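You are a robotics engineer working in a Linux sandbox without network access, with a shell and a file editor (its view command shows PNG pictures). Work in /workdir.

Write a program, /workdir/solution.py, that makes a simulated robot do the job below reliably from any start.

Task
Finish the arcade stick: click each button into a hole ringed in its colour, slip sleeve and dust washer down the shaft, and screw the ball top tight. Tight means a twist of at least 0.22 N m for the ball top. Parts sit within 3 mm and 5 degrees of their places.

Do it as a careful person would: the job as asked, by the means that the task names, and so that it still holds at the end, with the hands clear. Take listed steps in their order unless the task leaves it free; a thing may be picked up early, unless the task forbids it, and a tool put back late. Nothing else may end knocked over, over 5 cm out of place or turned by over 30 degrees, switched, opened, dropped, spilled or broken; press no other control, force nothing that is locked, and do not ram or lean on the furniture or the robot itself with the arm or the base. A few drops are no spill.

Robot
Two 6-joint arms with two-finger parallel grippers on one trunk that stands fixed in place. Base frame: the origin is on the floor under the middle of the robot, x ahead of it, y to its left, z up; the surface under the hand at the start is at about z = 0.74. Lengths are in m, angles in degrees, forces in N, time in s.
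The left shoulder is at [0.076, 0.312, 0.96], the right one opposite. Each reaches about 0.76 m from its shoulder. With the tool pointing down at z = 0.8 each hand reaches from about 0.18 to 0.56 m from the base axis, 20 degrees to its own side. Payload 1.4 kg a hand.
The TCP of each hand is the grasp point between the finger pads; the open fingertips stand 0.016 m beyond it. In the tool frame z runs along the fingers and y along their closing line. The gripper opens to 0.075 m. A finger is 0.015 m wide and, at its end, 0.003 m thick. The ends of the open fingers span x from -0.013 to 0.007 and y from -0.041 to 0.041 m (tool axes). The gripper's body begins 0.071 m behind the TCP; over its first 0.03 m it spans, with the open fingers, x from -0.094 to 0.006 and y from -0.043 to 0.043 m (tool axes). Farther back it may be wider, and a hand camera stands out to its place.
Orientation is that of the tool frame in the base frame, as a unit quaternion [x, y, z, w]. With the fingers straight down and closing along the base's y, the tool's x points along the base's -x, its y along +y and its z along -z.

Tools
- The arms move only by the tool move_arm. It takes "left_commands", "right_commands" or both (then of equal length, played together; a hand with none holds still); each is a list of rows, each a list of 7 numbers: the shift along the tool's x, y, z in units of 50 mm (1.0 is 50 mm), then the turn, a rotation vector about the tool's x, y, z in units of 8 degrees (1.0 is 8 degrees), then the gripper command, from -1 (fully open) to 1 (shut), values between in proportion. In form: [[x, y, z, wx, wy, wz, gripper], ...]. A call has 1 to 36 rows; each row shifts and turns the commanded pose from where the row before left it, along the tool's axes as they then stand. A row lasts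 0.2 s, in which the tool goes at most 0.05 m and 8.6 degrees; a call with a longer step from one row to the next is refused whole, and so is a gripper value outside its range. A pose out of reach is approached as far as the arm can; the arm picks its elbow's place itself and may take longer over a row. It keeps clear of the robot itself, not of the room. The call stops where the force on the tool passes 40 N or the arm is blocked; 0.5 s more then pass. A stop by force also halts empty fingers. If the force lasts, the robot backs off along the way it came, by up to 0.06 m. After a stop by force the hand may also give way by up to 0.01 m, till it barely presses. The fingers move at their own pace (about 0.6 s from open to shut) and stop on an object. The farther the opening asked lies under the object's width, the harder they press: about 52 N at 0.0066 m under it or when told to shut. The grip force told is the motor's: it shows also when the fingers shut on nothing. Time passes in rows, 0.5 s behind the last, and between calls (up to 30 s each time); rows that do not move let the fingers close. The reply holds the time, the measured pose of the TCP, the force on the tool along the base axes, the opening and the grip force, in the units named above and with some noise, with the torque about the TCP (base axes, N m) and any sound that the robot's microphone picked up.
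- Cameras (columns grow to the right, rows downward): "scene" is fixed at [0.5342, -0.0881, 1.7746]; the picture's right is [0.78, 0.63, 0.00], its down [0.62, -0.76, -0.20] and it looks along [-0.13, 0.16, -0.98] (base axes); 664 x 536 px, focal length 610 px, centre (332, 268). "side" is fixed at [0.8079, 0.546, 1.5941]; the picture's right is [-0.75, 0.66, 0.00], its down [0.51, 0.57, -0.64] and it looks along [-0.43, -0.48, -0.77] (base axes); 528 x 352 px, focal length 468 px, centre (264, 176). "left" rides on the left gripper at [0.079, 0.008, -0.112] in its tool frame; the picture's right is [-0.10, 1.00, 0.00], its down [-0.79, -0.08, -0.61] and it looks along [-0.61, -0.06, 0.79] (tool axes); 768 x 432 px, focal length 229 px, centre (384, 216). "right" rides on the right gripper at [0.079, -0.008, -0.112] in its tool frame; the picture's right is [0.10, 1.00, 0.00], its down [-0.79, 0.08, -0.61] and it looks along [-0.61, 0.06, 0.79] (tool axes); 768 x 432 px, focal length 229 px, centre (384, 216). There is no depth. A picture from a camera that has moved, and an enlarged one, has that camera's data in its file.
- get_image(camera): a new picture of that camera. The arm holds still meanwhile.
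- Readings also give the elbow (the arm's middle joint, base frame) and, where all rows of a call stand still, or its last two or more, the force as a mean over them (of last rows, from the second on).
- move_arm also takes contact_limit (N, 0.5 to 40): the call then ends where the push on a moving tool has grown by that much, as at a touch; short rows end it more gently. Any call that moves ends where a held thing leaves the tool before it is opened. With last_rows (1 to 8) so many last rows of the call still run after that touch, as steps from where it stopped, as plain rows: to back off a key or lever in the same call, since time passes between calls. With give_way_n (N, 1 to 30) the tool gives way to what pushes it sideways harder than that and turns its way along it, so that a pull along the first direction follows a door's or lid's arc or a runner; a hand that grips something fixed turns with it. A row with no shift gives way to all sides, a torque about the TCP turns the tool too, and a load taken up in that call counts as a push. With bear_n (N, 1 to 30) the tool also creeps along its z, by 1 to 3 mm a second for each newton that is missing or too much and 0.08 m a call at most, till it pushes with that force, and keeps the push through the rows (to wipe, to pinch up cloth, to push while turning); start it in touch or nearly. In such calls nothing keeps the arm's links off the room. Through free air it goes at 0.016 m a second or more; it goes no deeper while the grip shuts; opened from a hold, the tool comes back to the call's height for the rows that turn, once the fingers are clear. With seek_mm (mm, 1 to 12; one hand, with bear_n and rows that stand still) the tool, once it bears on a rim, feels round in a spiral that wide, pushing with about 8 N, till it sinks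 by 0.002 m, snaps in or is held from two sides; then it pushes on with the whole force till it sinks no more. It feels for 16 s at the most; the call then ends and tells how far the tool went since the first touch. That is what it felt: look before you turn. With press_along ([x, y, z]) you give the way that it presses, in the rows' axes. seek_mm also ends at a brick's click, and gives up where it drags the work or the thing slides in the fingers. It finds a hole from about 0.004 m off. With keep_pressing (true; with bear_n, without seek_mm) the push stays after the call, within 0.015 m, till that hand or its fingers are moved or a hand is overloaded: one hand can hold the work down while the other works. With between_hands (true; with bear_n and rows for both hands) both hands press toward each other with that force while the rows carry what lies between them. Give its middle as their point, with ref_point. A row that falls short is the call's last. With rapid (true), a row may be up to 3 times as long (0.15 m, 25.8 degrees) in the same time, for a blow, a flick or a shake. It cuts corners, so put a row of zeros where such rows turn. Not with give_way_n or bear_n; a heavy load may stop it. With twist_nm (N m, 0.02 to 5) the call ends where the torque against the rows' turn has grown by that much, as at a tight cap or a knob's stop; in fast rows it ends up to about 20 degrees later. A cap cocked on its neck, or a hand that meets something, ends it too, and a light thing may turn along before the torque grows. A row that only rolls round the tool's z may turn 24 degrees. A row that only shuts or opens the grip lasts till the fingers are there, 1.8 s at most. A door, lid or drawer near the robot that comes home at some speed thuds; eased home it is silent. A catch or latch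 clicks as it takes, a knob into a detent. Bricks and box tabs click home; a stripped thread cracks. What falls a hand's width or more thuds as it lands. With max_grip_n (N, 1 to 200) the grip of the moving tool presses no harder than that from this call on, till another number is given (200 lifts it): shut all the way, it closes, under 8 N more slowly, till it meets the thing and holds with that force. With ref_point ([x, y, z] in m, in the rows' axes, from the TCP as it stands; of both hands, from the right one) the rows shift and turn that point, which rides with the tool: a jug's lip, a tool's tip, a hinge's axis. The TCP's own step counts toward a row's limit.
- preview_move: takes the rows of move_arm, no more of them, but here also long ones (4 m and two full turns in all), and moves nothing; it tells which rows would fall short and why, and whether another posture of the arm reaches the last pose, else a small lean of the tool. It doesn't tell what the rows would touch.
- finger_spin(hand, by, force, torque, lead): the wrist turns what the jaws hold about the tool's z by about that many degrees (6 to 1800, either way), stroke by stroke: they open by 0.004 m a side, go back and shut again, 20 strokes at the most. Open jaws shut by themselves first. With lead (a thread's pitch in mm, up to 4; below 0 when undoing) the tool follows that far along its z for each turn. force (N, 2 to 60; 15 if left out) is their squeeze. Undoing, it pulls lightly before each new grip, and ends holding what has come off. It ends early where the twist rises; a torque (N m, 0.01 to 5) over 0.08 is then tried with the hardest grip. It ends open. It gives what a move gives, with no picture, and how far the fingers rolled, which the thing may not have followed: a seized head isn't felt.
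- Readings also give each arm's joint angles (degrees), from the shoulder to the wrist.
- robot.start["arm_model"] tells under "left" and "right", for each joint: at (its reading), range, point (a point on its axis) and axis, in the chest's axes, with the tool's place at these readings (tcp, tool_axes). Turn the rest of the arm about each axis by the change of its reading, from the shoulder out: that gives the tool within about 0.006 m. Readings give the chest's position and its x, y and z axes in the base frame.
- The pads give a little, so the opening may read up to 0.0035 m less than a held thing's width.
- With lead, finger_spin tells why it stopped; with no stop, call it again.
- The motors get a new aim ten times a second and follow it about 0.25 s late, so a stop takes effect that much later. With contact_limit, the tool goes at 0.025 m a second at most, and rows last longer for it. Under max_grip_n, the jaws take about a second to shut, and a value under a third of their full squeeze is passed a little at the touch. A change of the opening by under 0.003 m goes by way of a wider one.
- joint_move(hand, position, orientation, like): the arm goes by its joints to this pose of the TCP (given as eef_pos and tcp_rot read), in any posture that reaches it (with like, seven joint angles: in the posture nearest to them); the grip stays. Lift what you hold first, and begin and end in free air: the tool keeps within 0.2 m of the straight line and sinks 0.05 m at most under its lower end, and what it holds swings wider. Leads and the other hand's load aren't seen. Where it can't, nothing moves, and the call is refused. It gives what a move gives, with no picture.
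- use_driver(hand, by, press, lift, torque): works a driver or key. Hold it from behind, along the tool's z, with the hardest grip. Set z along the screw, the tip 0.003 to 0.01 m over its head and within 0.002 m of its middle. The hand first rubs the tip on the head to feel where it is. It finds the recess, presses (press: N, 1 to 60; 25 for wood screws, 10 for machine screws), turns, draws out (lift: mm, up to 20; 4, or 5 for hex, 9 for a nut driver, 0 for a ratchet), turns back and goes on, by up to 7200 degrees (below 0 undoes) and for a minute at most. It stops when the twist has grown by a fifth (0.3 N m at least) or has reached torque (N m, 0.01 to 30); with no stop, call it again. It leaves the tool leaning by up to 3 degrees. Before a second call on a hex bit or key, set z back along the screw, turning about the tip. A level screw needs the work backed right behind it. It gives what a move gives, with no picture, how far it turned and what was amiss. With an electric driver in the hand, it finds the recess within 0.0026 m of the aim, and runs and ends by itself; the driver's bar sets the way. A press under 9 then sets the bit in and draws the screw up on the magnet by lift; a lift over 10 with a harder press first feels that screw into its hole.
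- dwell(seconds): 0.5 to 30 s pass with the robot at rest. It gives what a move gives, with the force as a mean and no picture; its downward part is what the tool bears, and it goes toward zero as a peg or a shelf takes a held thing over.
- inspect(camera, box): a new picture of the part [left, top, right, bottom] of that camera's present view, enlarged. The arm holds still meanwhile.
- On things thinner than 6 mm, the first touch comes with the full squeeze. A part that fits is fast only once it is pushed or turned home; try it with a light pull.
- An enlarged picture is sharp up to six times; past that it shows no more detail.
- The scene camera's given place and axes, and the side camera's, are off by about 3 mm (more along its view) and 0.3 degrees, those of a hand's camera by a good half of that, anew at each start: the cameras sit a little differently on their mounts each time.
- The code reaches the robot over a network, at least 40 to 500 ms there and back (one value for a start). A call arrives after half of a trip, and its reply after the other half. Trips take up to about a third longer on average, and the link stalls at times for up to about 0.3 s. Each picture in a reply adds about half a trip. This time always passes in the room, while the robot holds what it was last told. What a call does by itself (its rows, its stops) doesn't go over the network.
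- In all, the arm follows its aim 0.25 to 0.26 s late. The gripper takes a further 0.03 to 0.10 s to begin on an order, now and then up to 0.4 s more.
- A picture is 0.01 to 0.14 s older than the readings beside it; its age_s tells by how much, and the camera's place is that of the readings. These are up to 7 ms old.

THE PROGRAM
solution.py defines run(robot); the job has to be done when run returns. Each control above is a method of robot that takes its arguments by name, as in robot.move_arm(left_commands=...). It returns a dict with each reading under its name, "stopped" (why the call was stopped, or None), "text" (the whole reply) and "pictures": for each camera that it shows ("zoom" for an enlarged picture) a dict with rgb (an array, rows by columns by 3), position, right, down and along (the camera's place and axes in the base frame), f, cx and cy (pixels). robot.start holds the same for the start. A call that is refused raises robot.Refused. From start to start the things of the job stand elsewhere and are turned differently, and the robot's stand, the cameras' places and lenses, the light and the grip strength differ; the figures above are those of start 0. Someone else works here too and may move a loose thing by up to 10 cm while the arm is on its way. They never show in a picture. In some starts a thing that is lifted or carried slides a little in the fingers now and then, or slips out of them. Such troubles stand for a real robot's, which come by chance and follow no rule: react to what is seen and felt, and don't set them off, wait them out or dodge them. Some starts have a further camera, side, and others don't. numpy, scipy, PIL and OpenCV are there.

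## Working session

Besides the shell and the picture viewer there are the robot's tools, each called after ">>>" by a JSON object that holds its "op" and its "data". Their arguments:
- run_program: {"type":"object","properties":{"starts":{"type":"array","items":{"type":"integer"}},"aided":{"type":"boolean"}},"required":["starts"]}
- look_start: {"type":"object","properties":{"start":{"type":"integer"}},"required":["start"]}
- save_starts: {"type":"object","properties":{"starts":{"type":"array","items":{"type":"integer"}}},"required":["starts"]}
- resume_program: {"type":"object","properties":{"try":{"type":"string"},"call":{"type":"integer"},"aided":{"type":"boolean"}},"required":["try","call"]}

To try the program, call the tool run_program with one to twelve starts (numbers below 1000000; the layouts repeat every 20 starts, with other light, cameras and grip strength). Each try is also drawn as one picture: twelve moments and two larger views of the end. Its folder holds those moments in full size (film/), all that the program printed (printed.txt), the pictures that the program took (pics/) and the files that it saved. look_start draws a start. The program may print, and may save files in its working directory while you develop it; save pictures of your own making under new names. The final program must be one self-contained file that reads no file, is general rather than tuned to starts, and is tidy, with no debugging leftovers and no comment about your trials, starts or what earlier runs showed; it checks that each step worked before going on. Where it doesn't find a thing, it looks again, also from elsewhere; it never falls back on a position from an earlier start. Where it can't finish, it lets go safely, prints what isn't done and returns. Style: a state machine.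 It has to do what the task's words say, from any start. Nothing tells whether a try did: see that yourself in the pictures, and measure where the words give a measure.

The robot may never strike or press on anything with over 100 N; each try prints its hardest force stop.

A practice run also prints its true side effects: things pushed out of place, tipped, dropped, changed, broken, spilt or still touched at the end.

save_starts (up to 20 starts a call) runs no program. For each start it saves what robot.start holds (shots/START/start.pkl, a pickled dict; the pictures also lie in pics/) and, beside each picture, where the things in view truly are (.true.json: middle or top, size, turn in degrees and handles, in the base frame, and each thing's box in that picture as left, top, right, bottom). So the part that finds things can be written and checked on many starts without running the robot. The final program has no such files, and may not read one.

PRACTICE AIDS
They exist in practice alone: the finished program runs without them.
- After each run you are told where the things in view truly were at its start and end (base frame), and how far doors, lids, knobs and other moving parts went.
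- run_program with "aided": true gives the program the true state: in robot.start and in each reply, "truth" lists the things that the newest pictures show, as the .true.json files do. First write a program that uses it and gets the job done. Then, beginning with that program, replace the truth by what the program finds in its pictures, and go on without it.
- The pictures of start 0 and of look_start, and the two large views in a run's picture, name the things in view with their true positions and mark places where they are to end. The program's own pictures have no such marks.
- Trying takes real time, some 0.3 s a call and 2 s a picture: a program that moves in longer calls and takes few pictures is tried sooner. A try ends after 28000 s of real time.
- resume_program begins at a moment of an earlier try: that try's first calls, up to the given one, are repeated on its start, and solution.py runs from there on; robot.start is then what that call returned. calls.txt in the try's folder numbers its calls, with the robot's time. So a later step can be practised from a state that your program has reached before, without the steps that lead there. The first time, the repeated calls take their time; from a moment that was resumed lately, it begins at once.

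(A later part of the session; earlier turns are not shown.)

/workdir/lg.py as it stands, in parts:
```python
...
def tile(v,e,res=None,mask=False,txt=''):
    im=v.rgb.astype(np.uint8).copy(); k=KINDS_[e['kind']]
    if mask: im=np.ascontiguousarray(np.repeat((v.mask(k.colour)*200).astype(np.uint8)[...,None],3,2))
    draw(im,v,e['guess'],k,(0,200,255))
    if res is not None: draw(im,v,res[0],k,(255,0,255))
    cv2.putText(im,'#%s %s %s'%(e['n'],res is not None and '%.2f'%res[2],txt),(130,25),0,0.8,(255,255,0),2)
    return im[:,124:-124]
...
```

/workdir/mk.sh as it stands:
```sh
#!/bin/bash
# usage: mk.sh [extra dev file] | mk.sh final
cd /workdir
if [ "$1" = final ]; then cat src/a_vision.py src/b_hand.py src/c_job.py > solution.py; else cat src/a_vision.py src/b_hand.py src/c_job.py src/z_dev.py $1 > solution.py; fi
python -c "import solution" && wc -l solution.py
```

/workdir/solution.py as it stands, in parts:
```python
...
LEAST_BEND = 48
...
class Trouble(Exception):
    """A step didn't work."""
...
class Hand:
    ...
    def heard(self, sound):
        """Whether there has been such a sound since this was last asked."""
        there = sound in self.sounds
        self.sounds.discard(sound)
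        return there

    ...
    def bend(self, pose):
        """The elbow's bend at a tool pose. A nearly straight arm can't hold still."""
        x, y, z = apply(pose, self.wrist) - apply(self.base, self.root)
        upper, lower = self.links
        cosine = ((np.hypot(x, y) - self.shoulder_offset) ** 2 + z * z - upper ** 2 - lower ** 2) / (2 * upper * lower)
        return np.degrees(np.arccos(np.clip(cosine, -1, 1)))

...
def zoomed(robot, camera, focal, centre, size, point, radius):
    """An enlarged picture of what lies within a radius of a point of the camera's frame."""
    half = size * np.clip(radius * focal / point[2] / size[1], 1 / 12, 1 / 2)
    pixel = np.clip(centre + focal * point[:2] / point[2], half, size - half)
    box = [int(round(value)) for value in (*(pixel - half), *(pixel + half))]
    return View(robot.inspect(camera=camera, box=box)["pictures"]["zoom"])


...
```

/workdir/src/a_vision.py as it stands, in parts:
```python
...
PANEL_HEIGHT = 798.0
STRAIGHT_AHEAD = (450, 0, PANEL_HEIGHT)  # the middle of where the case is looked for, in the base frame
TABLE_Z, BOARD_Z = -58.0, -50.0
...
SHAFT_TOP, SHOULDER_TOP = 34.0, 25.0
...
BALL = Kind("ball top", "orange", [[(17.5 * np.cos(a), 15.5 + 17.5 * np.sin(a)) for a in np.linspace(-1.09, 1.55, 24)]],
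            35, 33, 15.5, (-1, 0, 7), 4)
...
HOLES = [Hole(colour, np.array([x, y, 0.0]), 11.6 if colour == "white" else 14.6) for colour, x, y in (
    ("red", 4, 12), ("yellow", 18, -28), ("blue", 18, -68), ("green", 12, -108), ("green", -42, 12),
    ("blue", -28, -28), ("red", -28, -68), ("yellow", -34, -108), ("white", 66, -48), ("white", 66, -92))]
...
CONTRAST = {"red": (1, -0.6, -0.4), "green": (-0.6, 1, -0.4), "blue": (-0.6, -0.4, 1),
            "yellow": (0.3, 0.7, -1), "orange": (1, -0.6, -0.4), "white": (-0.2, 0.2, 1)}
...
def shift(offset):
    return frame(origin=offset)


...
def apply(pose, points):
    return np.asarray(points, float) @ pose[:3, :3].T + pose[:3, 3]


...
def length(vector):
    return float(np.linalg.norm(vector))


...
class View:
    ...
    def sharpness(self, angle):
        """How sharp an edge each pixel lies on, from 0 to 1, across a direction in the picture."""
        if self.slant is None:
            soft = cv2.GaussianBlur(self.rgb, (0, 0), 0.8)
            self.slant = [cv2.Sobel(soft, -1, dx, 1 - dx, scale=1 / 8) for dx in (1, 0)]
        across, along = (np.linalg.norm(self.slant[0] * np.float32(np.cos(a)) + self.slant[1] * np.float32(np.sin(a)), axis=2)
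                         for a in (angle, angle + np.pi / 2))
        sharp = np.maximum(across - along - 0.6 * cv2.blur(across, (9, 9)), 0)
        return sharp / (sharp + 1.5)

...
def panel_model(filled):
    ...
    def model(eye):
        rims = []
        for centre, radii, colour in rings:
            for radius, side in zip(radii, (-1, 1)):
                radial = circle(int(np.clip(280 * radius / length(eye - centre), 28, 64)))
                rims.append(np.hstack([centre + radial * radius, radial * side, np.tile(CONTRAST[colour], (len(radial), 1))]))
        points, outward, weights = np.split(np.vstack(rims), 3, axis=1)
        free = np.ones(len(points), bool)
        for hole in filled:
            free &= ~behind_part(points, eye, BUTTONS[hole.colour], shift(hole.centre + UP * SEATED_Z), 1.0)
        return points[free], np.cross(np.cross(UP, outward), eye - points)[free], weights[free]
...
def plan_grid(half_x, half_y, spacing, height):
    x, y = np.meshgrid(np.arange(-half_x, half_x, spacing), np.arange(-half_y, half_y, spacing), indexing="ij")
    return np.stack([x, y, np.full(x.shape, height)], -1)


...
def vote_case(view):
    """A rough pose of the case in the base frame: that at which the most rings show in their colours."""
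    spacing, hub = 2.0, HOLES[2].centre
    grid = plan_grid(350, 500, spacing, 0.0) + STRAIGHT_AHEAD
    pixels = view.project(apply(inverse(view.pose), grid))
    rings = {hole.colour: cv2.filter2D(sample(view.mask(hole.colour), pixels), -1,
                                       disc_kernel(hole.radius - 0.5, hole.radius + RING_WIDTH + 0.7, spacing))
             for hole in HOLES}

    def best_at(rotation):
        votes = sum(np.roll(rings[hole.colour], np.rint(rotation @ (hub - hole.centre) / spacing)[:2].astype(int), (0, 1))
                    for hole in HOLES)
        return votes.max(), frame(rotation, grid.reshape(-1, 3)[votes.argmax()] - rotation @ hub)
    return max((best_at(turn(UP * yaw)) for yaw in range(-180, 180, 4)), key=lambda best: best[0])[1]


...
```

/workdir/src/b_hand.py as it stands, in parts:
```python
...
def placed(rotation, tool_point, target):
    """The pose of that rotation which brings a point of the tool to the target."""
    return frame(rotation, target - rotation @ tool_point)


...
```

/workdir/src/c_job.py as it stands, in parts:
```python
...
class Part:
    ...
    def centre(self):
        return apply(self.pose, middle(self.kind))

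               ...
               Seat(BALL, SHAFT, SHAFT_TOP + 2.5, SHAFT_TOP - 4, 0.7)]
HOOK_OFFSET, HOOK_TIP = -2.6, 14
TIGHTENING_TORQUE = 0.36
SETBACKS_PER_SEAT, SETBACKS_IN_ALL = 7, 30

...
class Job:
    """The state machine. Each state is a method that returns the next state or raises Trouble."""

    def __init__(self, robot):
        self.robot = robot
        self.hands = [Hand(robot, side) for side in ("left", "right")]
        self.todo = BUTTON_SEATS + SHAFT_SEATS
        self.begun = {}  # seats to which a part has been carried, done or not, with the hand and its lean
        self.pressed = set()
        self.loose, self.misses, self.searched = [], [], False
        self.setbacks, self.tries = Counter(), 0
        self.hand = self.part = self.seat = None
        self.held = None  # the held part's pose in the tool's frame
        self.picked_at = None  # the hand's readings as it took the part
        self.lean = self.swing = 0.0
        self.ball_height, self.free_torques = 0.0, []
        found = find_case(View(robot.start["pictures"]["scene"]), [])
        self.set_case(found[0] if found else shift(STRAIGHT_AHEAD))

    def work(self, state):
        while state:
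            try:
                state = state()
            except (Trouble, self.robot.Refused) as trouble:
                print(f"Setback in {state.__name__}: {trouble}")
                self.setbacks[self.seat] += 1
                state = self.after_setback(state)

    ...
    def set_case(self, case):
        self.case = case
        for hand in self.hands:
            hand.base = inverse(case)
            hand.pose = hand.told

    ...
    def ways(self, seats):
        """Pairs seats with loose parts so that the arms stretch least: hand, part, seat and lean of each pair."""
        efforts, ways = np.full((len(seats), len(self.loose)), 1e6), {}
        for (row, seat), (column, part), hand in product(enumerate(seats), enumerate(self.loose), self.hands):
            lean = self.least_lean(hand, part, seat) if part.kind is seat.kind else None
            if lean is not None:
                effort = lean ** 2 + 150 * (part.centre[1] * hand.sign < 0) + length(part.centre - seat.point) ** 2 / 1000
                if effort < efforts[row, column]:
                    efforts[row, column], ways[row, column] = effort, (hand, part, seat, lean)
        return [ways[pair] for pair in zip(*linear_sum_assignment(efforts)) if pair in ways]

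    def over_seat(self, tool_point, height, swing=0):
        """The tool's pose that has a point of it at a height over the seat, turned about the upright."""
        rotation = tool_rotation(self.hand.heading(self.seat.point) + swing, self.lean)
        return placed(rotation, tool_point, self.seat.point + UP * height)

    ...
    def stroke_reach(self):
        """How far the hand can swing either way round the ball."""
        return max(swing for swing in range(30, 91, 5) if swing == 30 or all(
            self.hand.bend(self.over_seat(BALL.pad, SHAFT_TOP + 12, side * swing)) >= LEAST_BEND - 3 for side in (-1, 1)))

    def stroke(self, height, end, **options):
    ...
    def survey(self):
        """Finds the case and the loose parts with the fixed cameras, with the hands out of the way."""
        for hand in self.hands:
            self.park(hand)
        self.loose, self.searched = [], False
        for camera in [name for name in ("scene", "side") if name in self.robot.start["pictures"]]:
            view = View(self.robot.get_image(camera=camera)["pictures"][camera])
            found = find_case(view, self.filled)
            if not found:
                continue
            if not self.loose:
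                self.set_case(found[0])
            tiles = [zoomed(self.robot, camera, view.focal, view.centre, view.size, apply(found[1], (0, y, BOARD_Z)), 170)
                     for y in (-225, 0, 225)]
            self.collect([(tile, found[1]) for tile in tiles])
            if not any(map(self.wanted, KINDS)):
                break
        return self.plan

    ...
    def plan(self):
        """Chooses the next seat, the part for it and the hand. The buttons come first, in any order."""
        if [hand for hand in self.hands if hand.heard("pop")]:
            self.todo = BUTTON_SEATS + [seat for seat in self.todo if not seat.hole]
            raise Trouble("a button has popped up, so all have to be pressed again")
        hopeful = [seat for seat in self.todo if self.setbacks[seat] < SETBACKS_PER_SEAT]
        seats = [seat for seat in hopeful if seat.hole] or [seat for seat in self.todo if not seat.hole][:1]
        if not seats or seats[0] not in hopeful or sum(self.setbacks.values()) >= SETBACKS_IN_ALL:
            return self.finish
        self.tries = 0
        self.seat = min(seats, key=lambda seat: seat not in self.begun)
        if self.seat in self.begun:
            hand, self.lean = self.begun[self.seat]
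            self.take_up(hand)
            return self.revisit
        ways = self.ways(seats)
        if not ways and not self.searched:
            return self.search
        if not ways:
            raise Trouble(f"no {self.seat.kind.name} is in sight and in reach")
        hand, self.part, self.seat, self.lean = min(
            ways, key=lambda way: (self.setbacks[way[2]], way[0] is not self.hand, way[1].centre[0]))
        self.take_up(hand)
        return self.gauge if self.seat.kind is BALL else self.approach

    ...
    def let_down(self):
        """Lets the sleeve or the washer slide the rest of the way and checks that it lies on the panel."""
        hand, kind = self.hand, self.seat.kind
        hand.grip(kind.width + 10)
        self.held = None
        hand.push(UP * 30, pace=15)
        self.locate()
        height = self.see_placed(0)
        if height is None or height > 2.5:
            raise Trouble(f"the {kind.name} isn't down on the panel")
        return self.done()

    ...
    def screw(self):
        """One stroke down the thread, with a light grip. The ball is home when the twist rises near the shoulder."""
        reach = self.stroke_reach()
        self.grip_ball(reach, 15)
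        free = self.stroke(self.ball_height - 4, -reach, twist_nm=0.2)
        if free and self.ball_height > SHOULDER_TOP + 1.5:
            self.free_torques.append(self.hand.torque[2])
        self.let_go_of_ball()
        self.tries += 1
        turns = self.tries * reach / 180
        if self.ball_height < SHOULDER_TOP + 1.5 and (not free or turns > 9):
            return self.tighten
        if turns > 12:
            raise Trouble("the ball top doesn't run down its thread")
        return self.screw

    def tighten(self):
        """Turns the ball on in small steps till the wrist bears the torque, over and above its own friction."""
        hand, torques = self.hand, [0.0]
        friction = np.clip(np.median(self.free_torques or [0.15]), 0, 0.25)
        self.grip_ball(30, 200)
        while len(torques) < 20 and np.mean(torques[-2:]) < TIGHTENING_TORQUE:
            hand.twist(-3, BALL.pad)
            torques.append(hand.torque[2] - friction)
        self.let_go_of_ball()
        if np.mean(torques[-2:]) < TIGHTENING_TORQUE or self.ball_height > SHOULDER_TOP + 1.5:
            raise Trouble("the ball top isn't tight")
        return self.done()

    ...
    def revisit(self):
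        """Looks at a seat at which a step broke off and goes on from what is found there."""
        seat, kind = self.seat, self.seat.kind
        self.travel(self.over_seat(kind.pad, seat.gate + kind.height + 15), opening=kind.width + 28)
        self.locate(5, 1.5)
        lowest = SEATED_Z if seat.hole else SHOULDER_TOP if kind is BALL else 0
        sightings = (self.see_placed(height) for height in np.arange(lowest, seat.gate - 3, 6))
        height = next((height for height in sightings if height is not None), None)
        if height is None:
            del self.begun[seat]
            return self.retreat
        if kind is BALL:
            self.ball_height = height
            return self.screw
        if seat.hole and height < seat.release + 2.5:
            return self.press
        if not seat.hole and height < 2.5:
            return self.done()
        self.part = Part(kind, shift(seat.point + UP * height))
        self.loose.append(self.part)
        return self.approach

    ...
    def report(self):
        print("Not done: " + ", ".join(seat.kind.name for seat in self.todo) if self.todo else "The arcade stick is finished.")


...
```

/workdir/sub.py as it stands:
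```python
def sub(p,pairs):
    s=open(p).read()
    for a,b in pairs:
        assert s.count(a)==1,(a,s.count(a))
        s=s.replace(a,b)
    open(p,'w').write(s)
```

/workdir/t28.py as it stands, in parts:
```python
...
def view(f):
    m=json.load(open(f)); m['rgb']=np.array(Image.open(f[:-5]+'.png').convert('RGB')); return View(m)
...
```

```bash
cd /workdir && cat > st7.py <<'E'
import sys,re,glob,collections,numpy as np
fits=collections.defaultdict(list); pn=collections.defaultdict(list); placed=collections.defaultdict(list); bo=[]; lu=[]
for r in sorted(sum([glob.glob('runs/'+a+'*') for a in sys.argv[1:]],[])):
    cur='';what=''
    for l in open(r+'/printed.txt'):
        if l.startswith('=='):
            w=l.split(); cur=w[2]; what=w[3]
        m=re.match(r'\s+#(\d+) fit (\w+)(?: \w+)? (None|[\d.]+)',l)
        if m: fits[(m.group(2),cur if cur in('approach','grasp') else 'placed' if cur in('press','let_down','screw','tighten','start_thread','revisit') else 'held')].append((0 if m.group(3)=='None' else float(m.group(3)),r[5:]+'#'+m.group(1)))
        m=re.match(r'\s+#(\d+) pnp (None|(\d+) ([\d.]+))',l)
        if m: pn[cur].append((0,0,r[5:]+'#'+m.group(1)) if m.group(2)=='None' else (float(m.group(4)),int(m.group(3)),r[5:]+'#'+m.group(1)))
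        m=re.match(r'\s+placed (\S+) -> (\S+)',l)
        if m and m.group(2)!='None': placed[(cur,what if cur!='press' else 'button')].append(float(m.group(2)))
for k,v in sorted(fits.items()):
    s=sorted(v); ok=[x for x in s if x[0]>0]; print(k,len(v),'none',len(s)-len(ok),'low',[(a,b) for a,b in ok[:2]],'med',ok[len(ok)//2][0])
for k,v in sorted(pn.items()):
    s=sorted(v); ok=[x for x in s if x[0]>0]; print('pnp',k,len(v),'none',len(s)-len(ok),'low',ok[:1],'mincount',min(x[1] for x in ok))
for k,v in sorted(placed.items()): print(k,len(v),np.round(np.percentile(v,[0,1,50,99,100]),2))
E
python st7.py 017 021 023; awk 'length>120{print FILENAME": "FNR": "length}' src/a_vision.py src/b_hand.py src/c_job.py
```

```text
('ball', 'approach') 31 none 0 low [(0.76, '023_start53#575'), (0.81, '017_start52#528')] med 1.0
('ball', 'grasp') 79 none 0 low [(0.75, '017_start59#395'), (0.8, '023_start53#579')] med 0.94
('ball', 'held') 78 none 0 low [(0.68, '017_start56#457'), (0.7, '017_start56#457')] med 0.88
('ball', 'placed') 443 none 0 low [(0.83, '017_start60#536'), (0.86, '017_start56#556')] med 0.99
('blue', 'approach') 61 none 1 low [(0.8, '021_start72#17'), (0.82, '017_start53#77')] med 0.95
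('blue', 'grasp') 91 none 0 low [(0.7, '021_start68#21'), (0.72, '021_start66#168')] med 0.88
('blue', 'held') 156 none 0 low [(0.69, '021_start75#106'), (0.7, '021_start66#171')] med 0.84
('blue', 'placed') 60 none 0 low [(0.82, '017_start60#69'), (0.85, '017_start61#158')] med 0.94
('dust', 'approach') 30 none 0 low [(0.98, '023_start53#504'), (0.99, '021_start71#372')] med 1.0
('dust', 'grasp') 87 none 0 low [(0.92, '017_start56#412'), (0.93, '017_start54#364')] med 0.97
('dust', 'held') 74 none 0 low [(0.86, '017_start58#373'), (0.87, '017_start63#373')] med 0.93
('dust', 'placed') 30 none 0 low [(0.82, '017_start57#407'), (0.83, '017_start56#441')] med 0.86
('green', 'approach') 60 none 0 low [(0.7, '017_start63#104'), (0.72, '017_start56#281')] med 0.86
('green', 'grasp') 91 none 0 low [(0.66, '023_start62#21'), (0.68, '017_start60#300')] med 0.83
('green', 'held') 155 none 0 low [(0.74, '021_start71#300'), (0.74, '021_start71#300')] med 0.87
('green', 'placed') 60 none 0 low [(0.82, '021_start70#296'), (0.85, '023_start55#118')] med 0.93
('red', 'approach') 60 none 0 low [(0.74, '021_start71#231'), (0.76, '017_start60#265')] med 0.91
('red', 'grasp') 90 none 0 low [(0.72, '021_start68#124'), (0.72, '021_start68#126')] med 0.87
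('red', 'held') 128 none 0 low [(0.76, '017_start63#24'), (0.76, '017_start63#30')] med 0.83
('red', 'placed') 60 none 0 low [(0.83, '017_start60#291'), (0.83, '021_start72#234')] med 0.91
('sleeve', 'approach') 30 none 0 low [(0.71, '021_start71#328'), (0.85, '023_start58#440')] med 0.91
('sleeve', 'grasp') 78 none 0 low [(0.61, '021_start71#332'), (0.63, '023_start55#405')] med 0.81
('sleeve', 'held') 96 none 0 low [(0.76, '023_start53#491'), (0.78, '023_start53#446')] med 0.91
('sleeve', 'placed') 30 none 0 low [(0.88, '017_start60#385'), (0.88, '017_start61#382')] med 0.91
('white', 'approach') 62 none 2 low [(0.89, '021_start75#217'), (0.9, '017_start53#365')] med 0.95
('white', 'grasp') 89 none 0 low [(0.73, '017_start60#193'), (0.77, '021_start66#317')] med 0.86
('white', 'held') 152 none 0 low [(0.72, '021_start66#297'), (0.72, '021_start66#297')] med 0.85
('white', 'placed') 62 none 0 low [(0.73, '017_start54#163'), (0.74, '021_start73#185')] med 0.86
('yellow', 'approach') 61 none 1 low [(0.92, '017_start56#71'), (0.93, '017_start54#17')] med 0.97
('yellow', 'grasp') 82 none 0 low [(0.74, '021_start72#183'), (0.75, '021_start68#56')] med 0.85
('yellow', 'held') 166 none 0 low [(0.65, '021_start71#22'), (0.66, '021_start68#59')] med 0.78
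('yellow', 'placed') 60 none 0 low [(0.76, '021_start70#99'), (0.79, '017_start56#95')] med 0.91
pnp approach 395 none 81 low [(0.65, 129, '021_start68#16')] mincount 70
pnp gauge 62 none 0 low [(0.94, 203, '017_start59#387')] mincount 167
pnp hook 169 none 0 low [(0.94, 173, '021_start75#497')] mincount 173
pnp insert 1003 none 0 low [(0.72, 195, '021_start72#315')] mincount 132
pnp let_down 60 none 0 low [(0.92, 191, '021_start71#414')] mincount 191
pnp line_up 2011 none 12 low [(0.75, 208, '021_start72#324')] mincount 145
pnp plan 87 none 0 low [(0.75, 318, '021_start66#159')] mincount 220
pnp press 602 none 0 low [(0.75, 194, '021_start72#337')] mincount 172
pnp revisit 1 none 0 low [(0.78, 182, '017_start52#429')] mincount 182
pnp screw 383 none 0 low [(0.72, 171, '017_start55#587')] mincount 156
pnp start_thread 30 none 0 low [(0.77, 166, '017_start59#415')] mincount 160
pnp tighten 30 none 0 low [(0.79, 178, '023_start58#683')] mincount 178
pnp withdraw 48 none 0 low [(0.9, 414, '023_start59#135')] mincount 174
('let_down', 'dust') 30 [-0.11  0.02  0.92  1.74  1.88]
('let_down', 'sleeve') 30 [-1.32 -1.31 -0.82  0.75  0.95]
('press', 'button') 301 [-22.23 -21.77 -20.05 -19.22 -18.53]
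('revisit', 'white') 1 [-19.09 -19.09 -19.09 -19.09 -19.09]
('screw', 'ball') 383 [25.   25.11 27.81 30.54 30.79]
('start_thread', 'ball') 30 [30.71 30.75 30.92 31.05 31.07]
('tighten', 'ball') 30 [25.   25.02 25.23 25.53 25.62]
src/a_vision.py: 240: 126
src/a_vision.py: 320: 126
src/a_vision.py: 480: 122
src/c_job.py: 286: 122
src/c_job.py: 328: 122
src/c_job.py: 373: 122
src/c_job.py: 670: 127
```

```bash
cd /workdir && python - <<'E'
from sub import sub
sub('src/a_vision.py',[
('''STRAIGHT_AHEAD = (450, 0, PANEL_HEIGHT)  # the middle of where the case is looked for, in the base frame''',
 '''SEARCH_MIDDLE = (450, 0, PANEL_HEIGHT)  # the middle of where the case is looked for, in the base frame'''),
('plan_grid(350, 500, spacing, 0.0) + STRAIGHT_AHEAD','plan_grid(350, 500, spacing, 0.0) + SEARCH_MIDDLE'),
('''        across, along = (np.linalg.norm(self.slant[0] * np.float32(np.cos(a)) + self.slant[1] * np.float32(np.sin(a)), axis=2)
                         for a in (angle, angle + np.pi / 2))
''','''        (right, down), (cos, sin) = self.slant, np.float32([np.cos(angle), np.sin(angle)])
        across, along = (np.linalg.norm(slant, axis=2) for slant in (right * cos + down * sin, down * cos - right * sin))
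'''),
('''                rims.append(np.hstack([centre + radial * radius, radial * side, np.tile(CONTRAST[colour], (len(radial), 1))]))
''','''                contrast = np.tile(CONTRAST[colour], (len(radial), 1))
                rims.append(np.hstack([centre + radial * radius, radial * side, contrast]))
'''),
('''        votes = sum(np.roll(rings[hole.colour], np.rint(rotation @ (hub - hole.centre) / spacing)[:2].astype(int), (0, 1))
                    for hole in HOLES)
''','''        cells = [np.rint(rotation @ (hub - hole.centre) / spacing)[:2].astype(int) for hole in HOLES]
        votes = sum(np.roll(rings[hole.colour], cell, (0, 1)) for hole, cell in zip(HOLES, cells))
''')])
sub('src/c_job.py',[
('''HOOK_OFFSET, HOOK_TIP = -2.6, 14
TIGHTENING_TORQUE = 0.36
''','''HOOK_OFFSET, HOOK_TIP = -2.6, 14  # how the washer is set off and tipped as it comes down beside the sleeve
ON_PANEL = 3.5  # a sleeve or washer that is seen lower than this lies on the panel
BALL_HOME = SHOULDER_TOP + 1.5  # a ball top that is seen lower than this has reached the shaft's shoulder
TIGHTENING_TORQUE = 0.36  # N m: the 0.22 that are asked for and a margin for the reading's error
'''),
('''    """The state machine. Each state is a method that returns the next state or raises Trouble."""
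''','''    """The state machine. Each state is a method that returns the next state or raises Trouble.

    survey (search) -> plan -> (gauge) approach -> grasp -> carry -> line_up (hook) -> insert (back_off), then
        drop_in -> press                    for a button,
        let_down                            for the sleeve and the washer,
        start_thread -> screw -> tighten    for the ball top,
    and plan again, which ends in finish -> report. Trouble leads to withdraw, put_back or retreat,
    and a seat that was left half done is taken up again in revisit.
    """
'''),
('''        self.set_case(found[0] if found else shift(STRAIGHT_AHEAD))
''','''        self.set_case(found[0] if found else shift(SEARCH_MIDDLE))  # till it is seen, this only aims the search
'''),
("except (Trouble, self.robot.Refused) as trouble:","except (Trouble, self.robot.Refused, ValueError, cv2.error) as trouble:"),
('''        if [hand for hand in self.hands if hand.heard("pop")]:''','''        if sum(hand.heard("pop") for hand in self.hands):'''),
('''                effort = lean ** 2 + 150 * (part.centre[1] * hand.sign < 0) + length(part.centre - seat.point) ** 2 / 1000
''','''                crossing = part.centre[1] * hand.sign < 0
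                effort = lean ** 2 + 150 * crossing + length(part.centre - seat.point) ** 2 / 1000
'''),
('''        return max(swing for swing in range(30, 91, 5) if swing == 30 or all(
            self.hand.bend(self.over_seat(BALL.pad, SHAFT_TOP + 12, side * swing)) >= LEAST_BEND - 3 for side in (-1, 1)))
''','''        def bend(swing):
            return min(self.hand.bend(self.over_seat(BALL.pad, SHAFT_TOP + 12, side * swing)) for side in (-1, 1))
        return max((swing for swing in range(35, 91, 5) if bend(swing) >= LEAST_BEND - 3), default=30)
'''),
('''            tiles = [zoomed(self.robot, camera, view.focal, view.centre, view.size, apply(found[1], (0, y, BOARD_Z)), 170)
                     for y in (-225, 0, 225)]
''','''            spots = apply(found[1], [(0, y, BOARD_Z) for y in (-225, 0, 225)])
            tiles = [zoomed(self.robot, camera, view.focal, view.centre, view.size, spot, 170) for spot in spots]
'''),
('''        print("Not done: " + ", ".join(seat.kind.name for seat in self.todo) if self.todo else "The arcade stick is finished.")
''','''        missing = ", ".join(seat.kind.name for seat in self.todo)
        print(f"Not done: {missing}" if missing else "The arcade stick is finished.")
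'''),
("        if height is None or height > 2.5:\n","        if height is None or height > ON_PANEL:\n"),
("        if not seat.hole and height < 2.5:\n","        if not seat.hole and height < ON_PANEL:\n"),
("        if free and self.ball_height > SHOULDER_TOP + 1.5:","        if free and self.ball_height > BALL_HOME:"),
("        if self.ball_height < SHOULDER_TOP + 1.5 and (not free","        if self.ball_height < BALL_HOME and (not free"),
("TIGHTENING_TORQUE or self.ball_height > SHOULDER_TOP + 1.5:","TIGHTENING_TORQUE or self.ball_height > BALL_HOME:"),
])
E
./mk.sh final; awk 'length>120{print FILENAME": "FNR": "length}' solution.py; python -m pyflakes solution.py 2>&1 | head; python - <<'E'
import ast,re,collections
s=open('/workdir/solution.py').read(); t=ast.parse(s)
names=[n.name for n in ast.walk(t) if isinstance(n,(ast.FunctionDef,ast.ClassDef))]+[x.id for n in t.body if isinstance(n,ast.Assign) for tg in n.targets for x in ast.walk(tg) if isinstance(x,ast.Name)]+[n.attr for n in ast.walk(t) if isinstance(n,ast.Attribute) and isinstance(n.ctx,ast.Store)]
print('unused:',[n for n in set(names) if len(re.findall(r'\b'+n+r'\b',s))<2])
loads={n.attr for n in ast.walk(t) if isinstance(n,ast.Attribute) and isinstance(n.ctx,ast.Load)}
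print('stored only:',{n.attr for n in ast.walk(t) if isinstance(n,ast.Attribute) and isinstance(n.ctx,ast.Store)}-loads)
for f in ast.walk(t):
    if isinstance(f,ast.FunctionDef):
        used={n.id for n in ast.walk(f) if isinstance(n,ast.Name) and isinstance(n.ctx,ast.Load)}
        st={n.id for n in ast.walk(f) if isinstance(n,ast.Name) and isinstance(n.ctx,ast.Store)}|{a.arg for a in f.args.args}
        if st-used-{'_','self'}: print(f.name,st-used-{'_','self'})
E
grep -nE "open\(|truth|pickle|import os|start [0-9]|trial|debug" solution.py
```

```text
1482 solution.py
solution.py: 241: 121
python3.13: No module named pyflakes
unused: []
stored only: set()
```

```bash
cd /workdir && python - <<'E'
from sub import sub
sub('src/a_vision.py',[
('''        across, along = (np.linalg.norm(slant, axis=2) for slant in (right * cos + down * sin, down * cos - right * sin))
''','''        across = np.linalg.norm(right * cos + down * sin, axis=2)
        along = np.linalg.norm(down * cos - right * sin, axis=2)
''')])
E
./mk.sh final; cp -r src src_bak6; cp solution.py final_v1.py; md5sum solution.py
```

```text
1483 solution.py
ccfe6a747116c9d811309685be0dc0fc  solution.py
```

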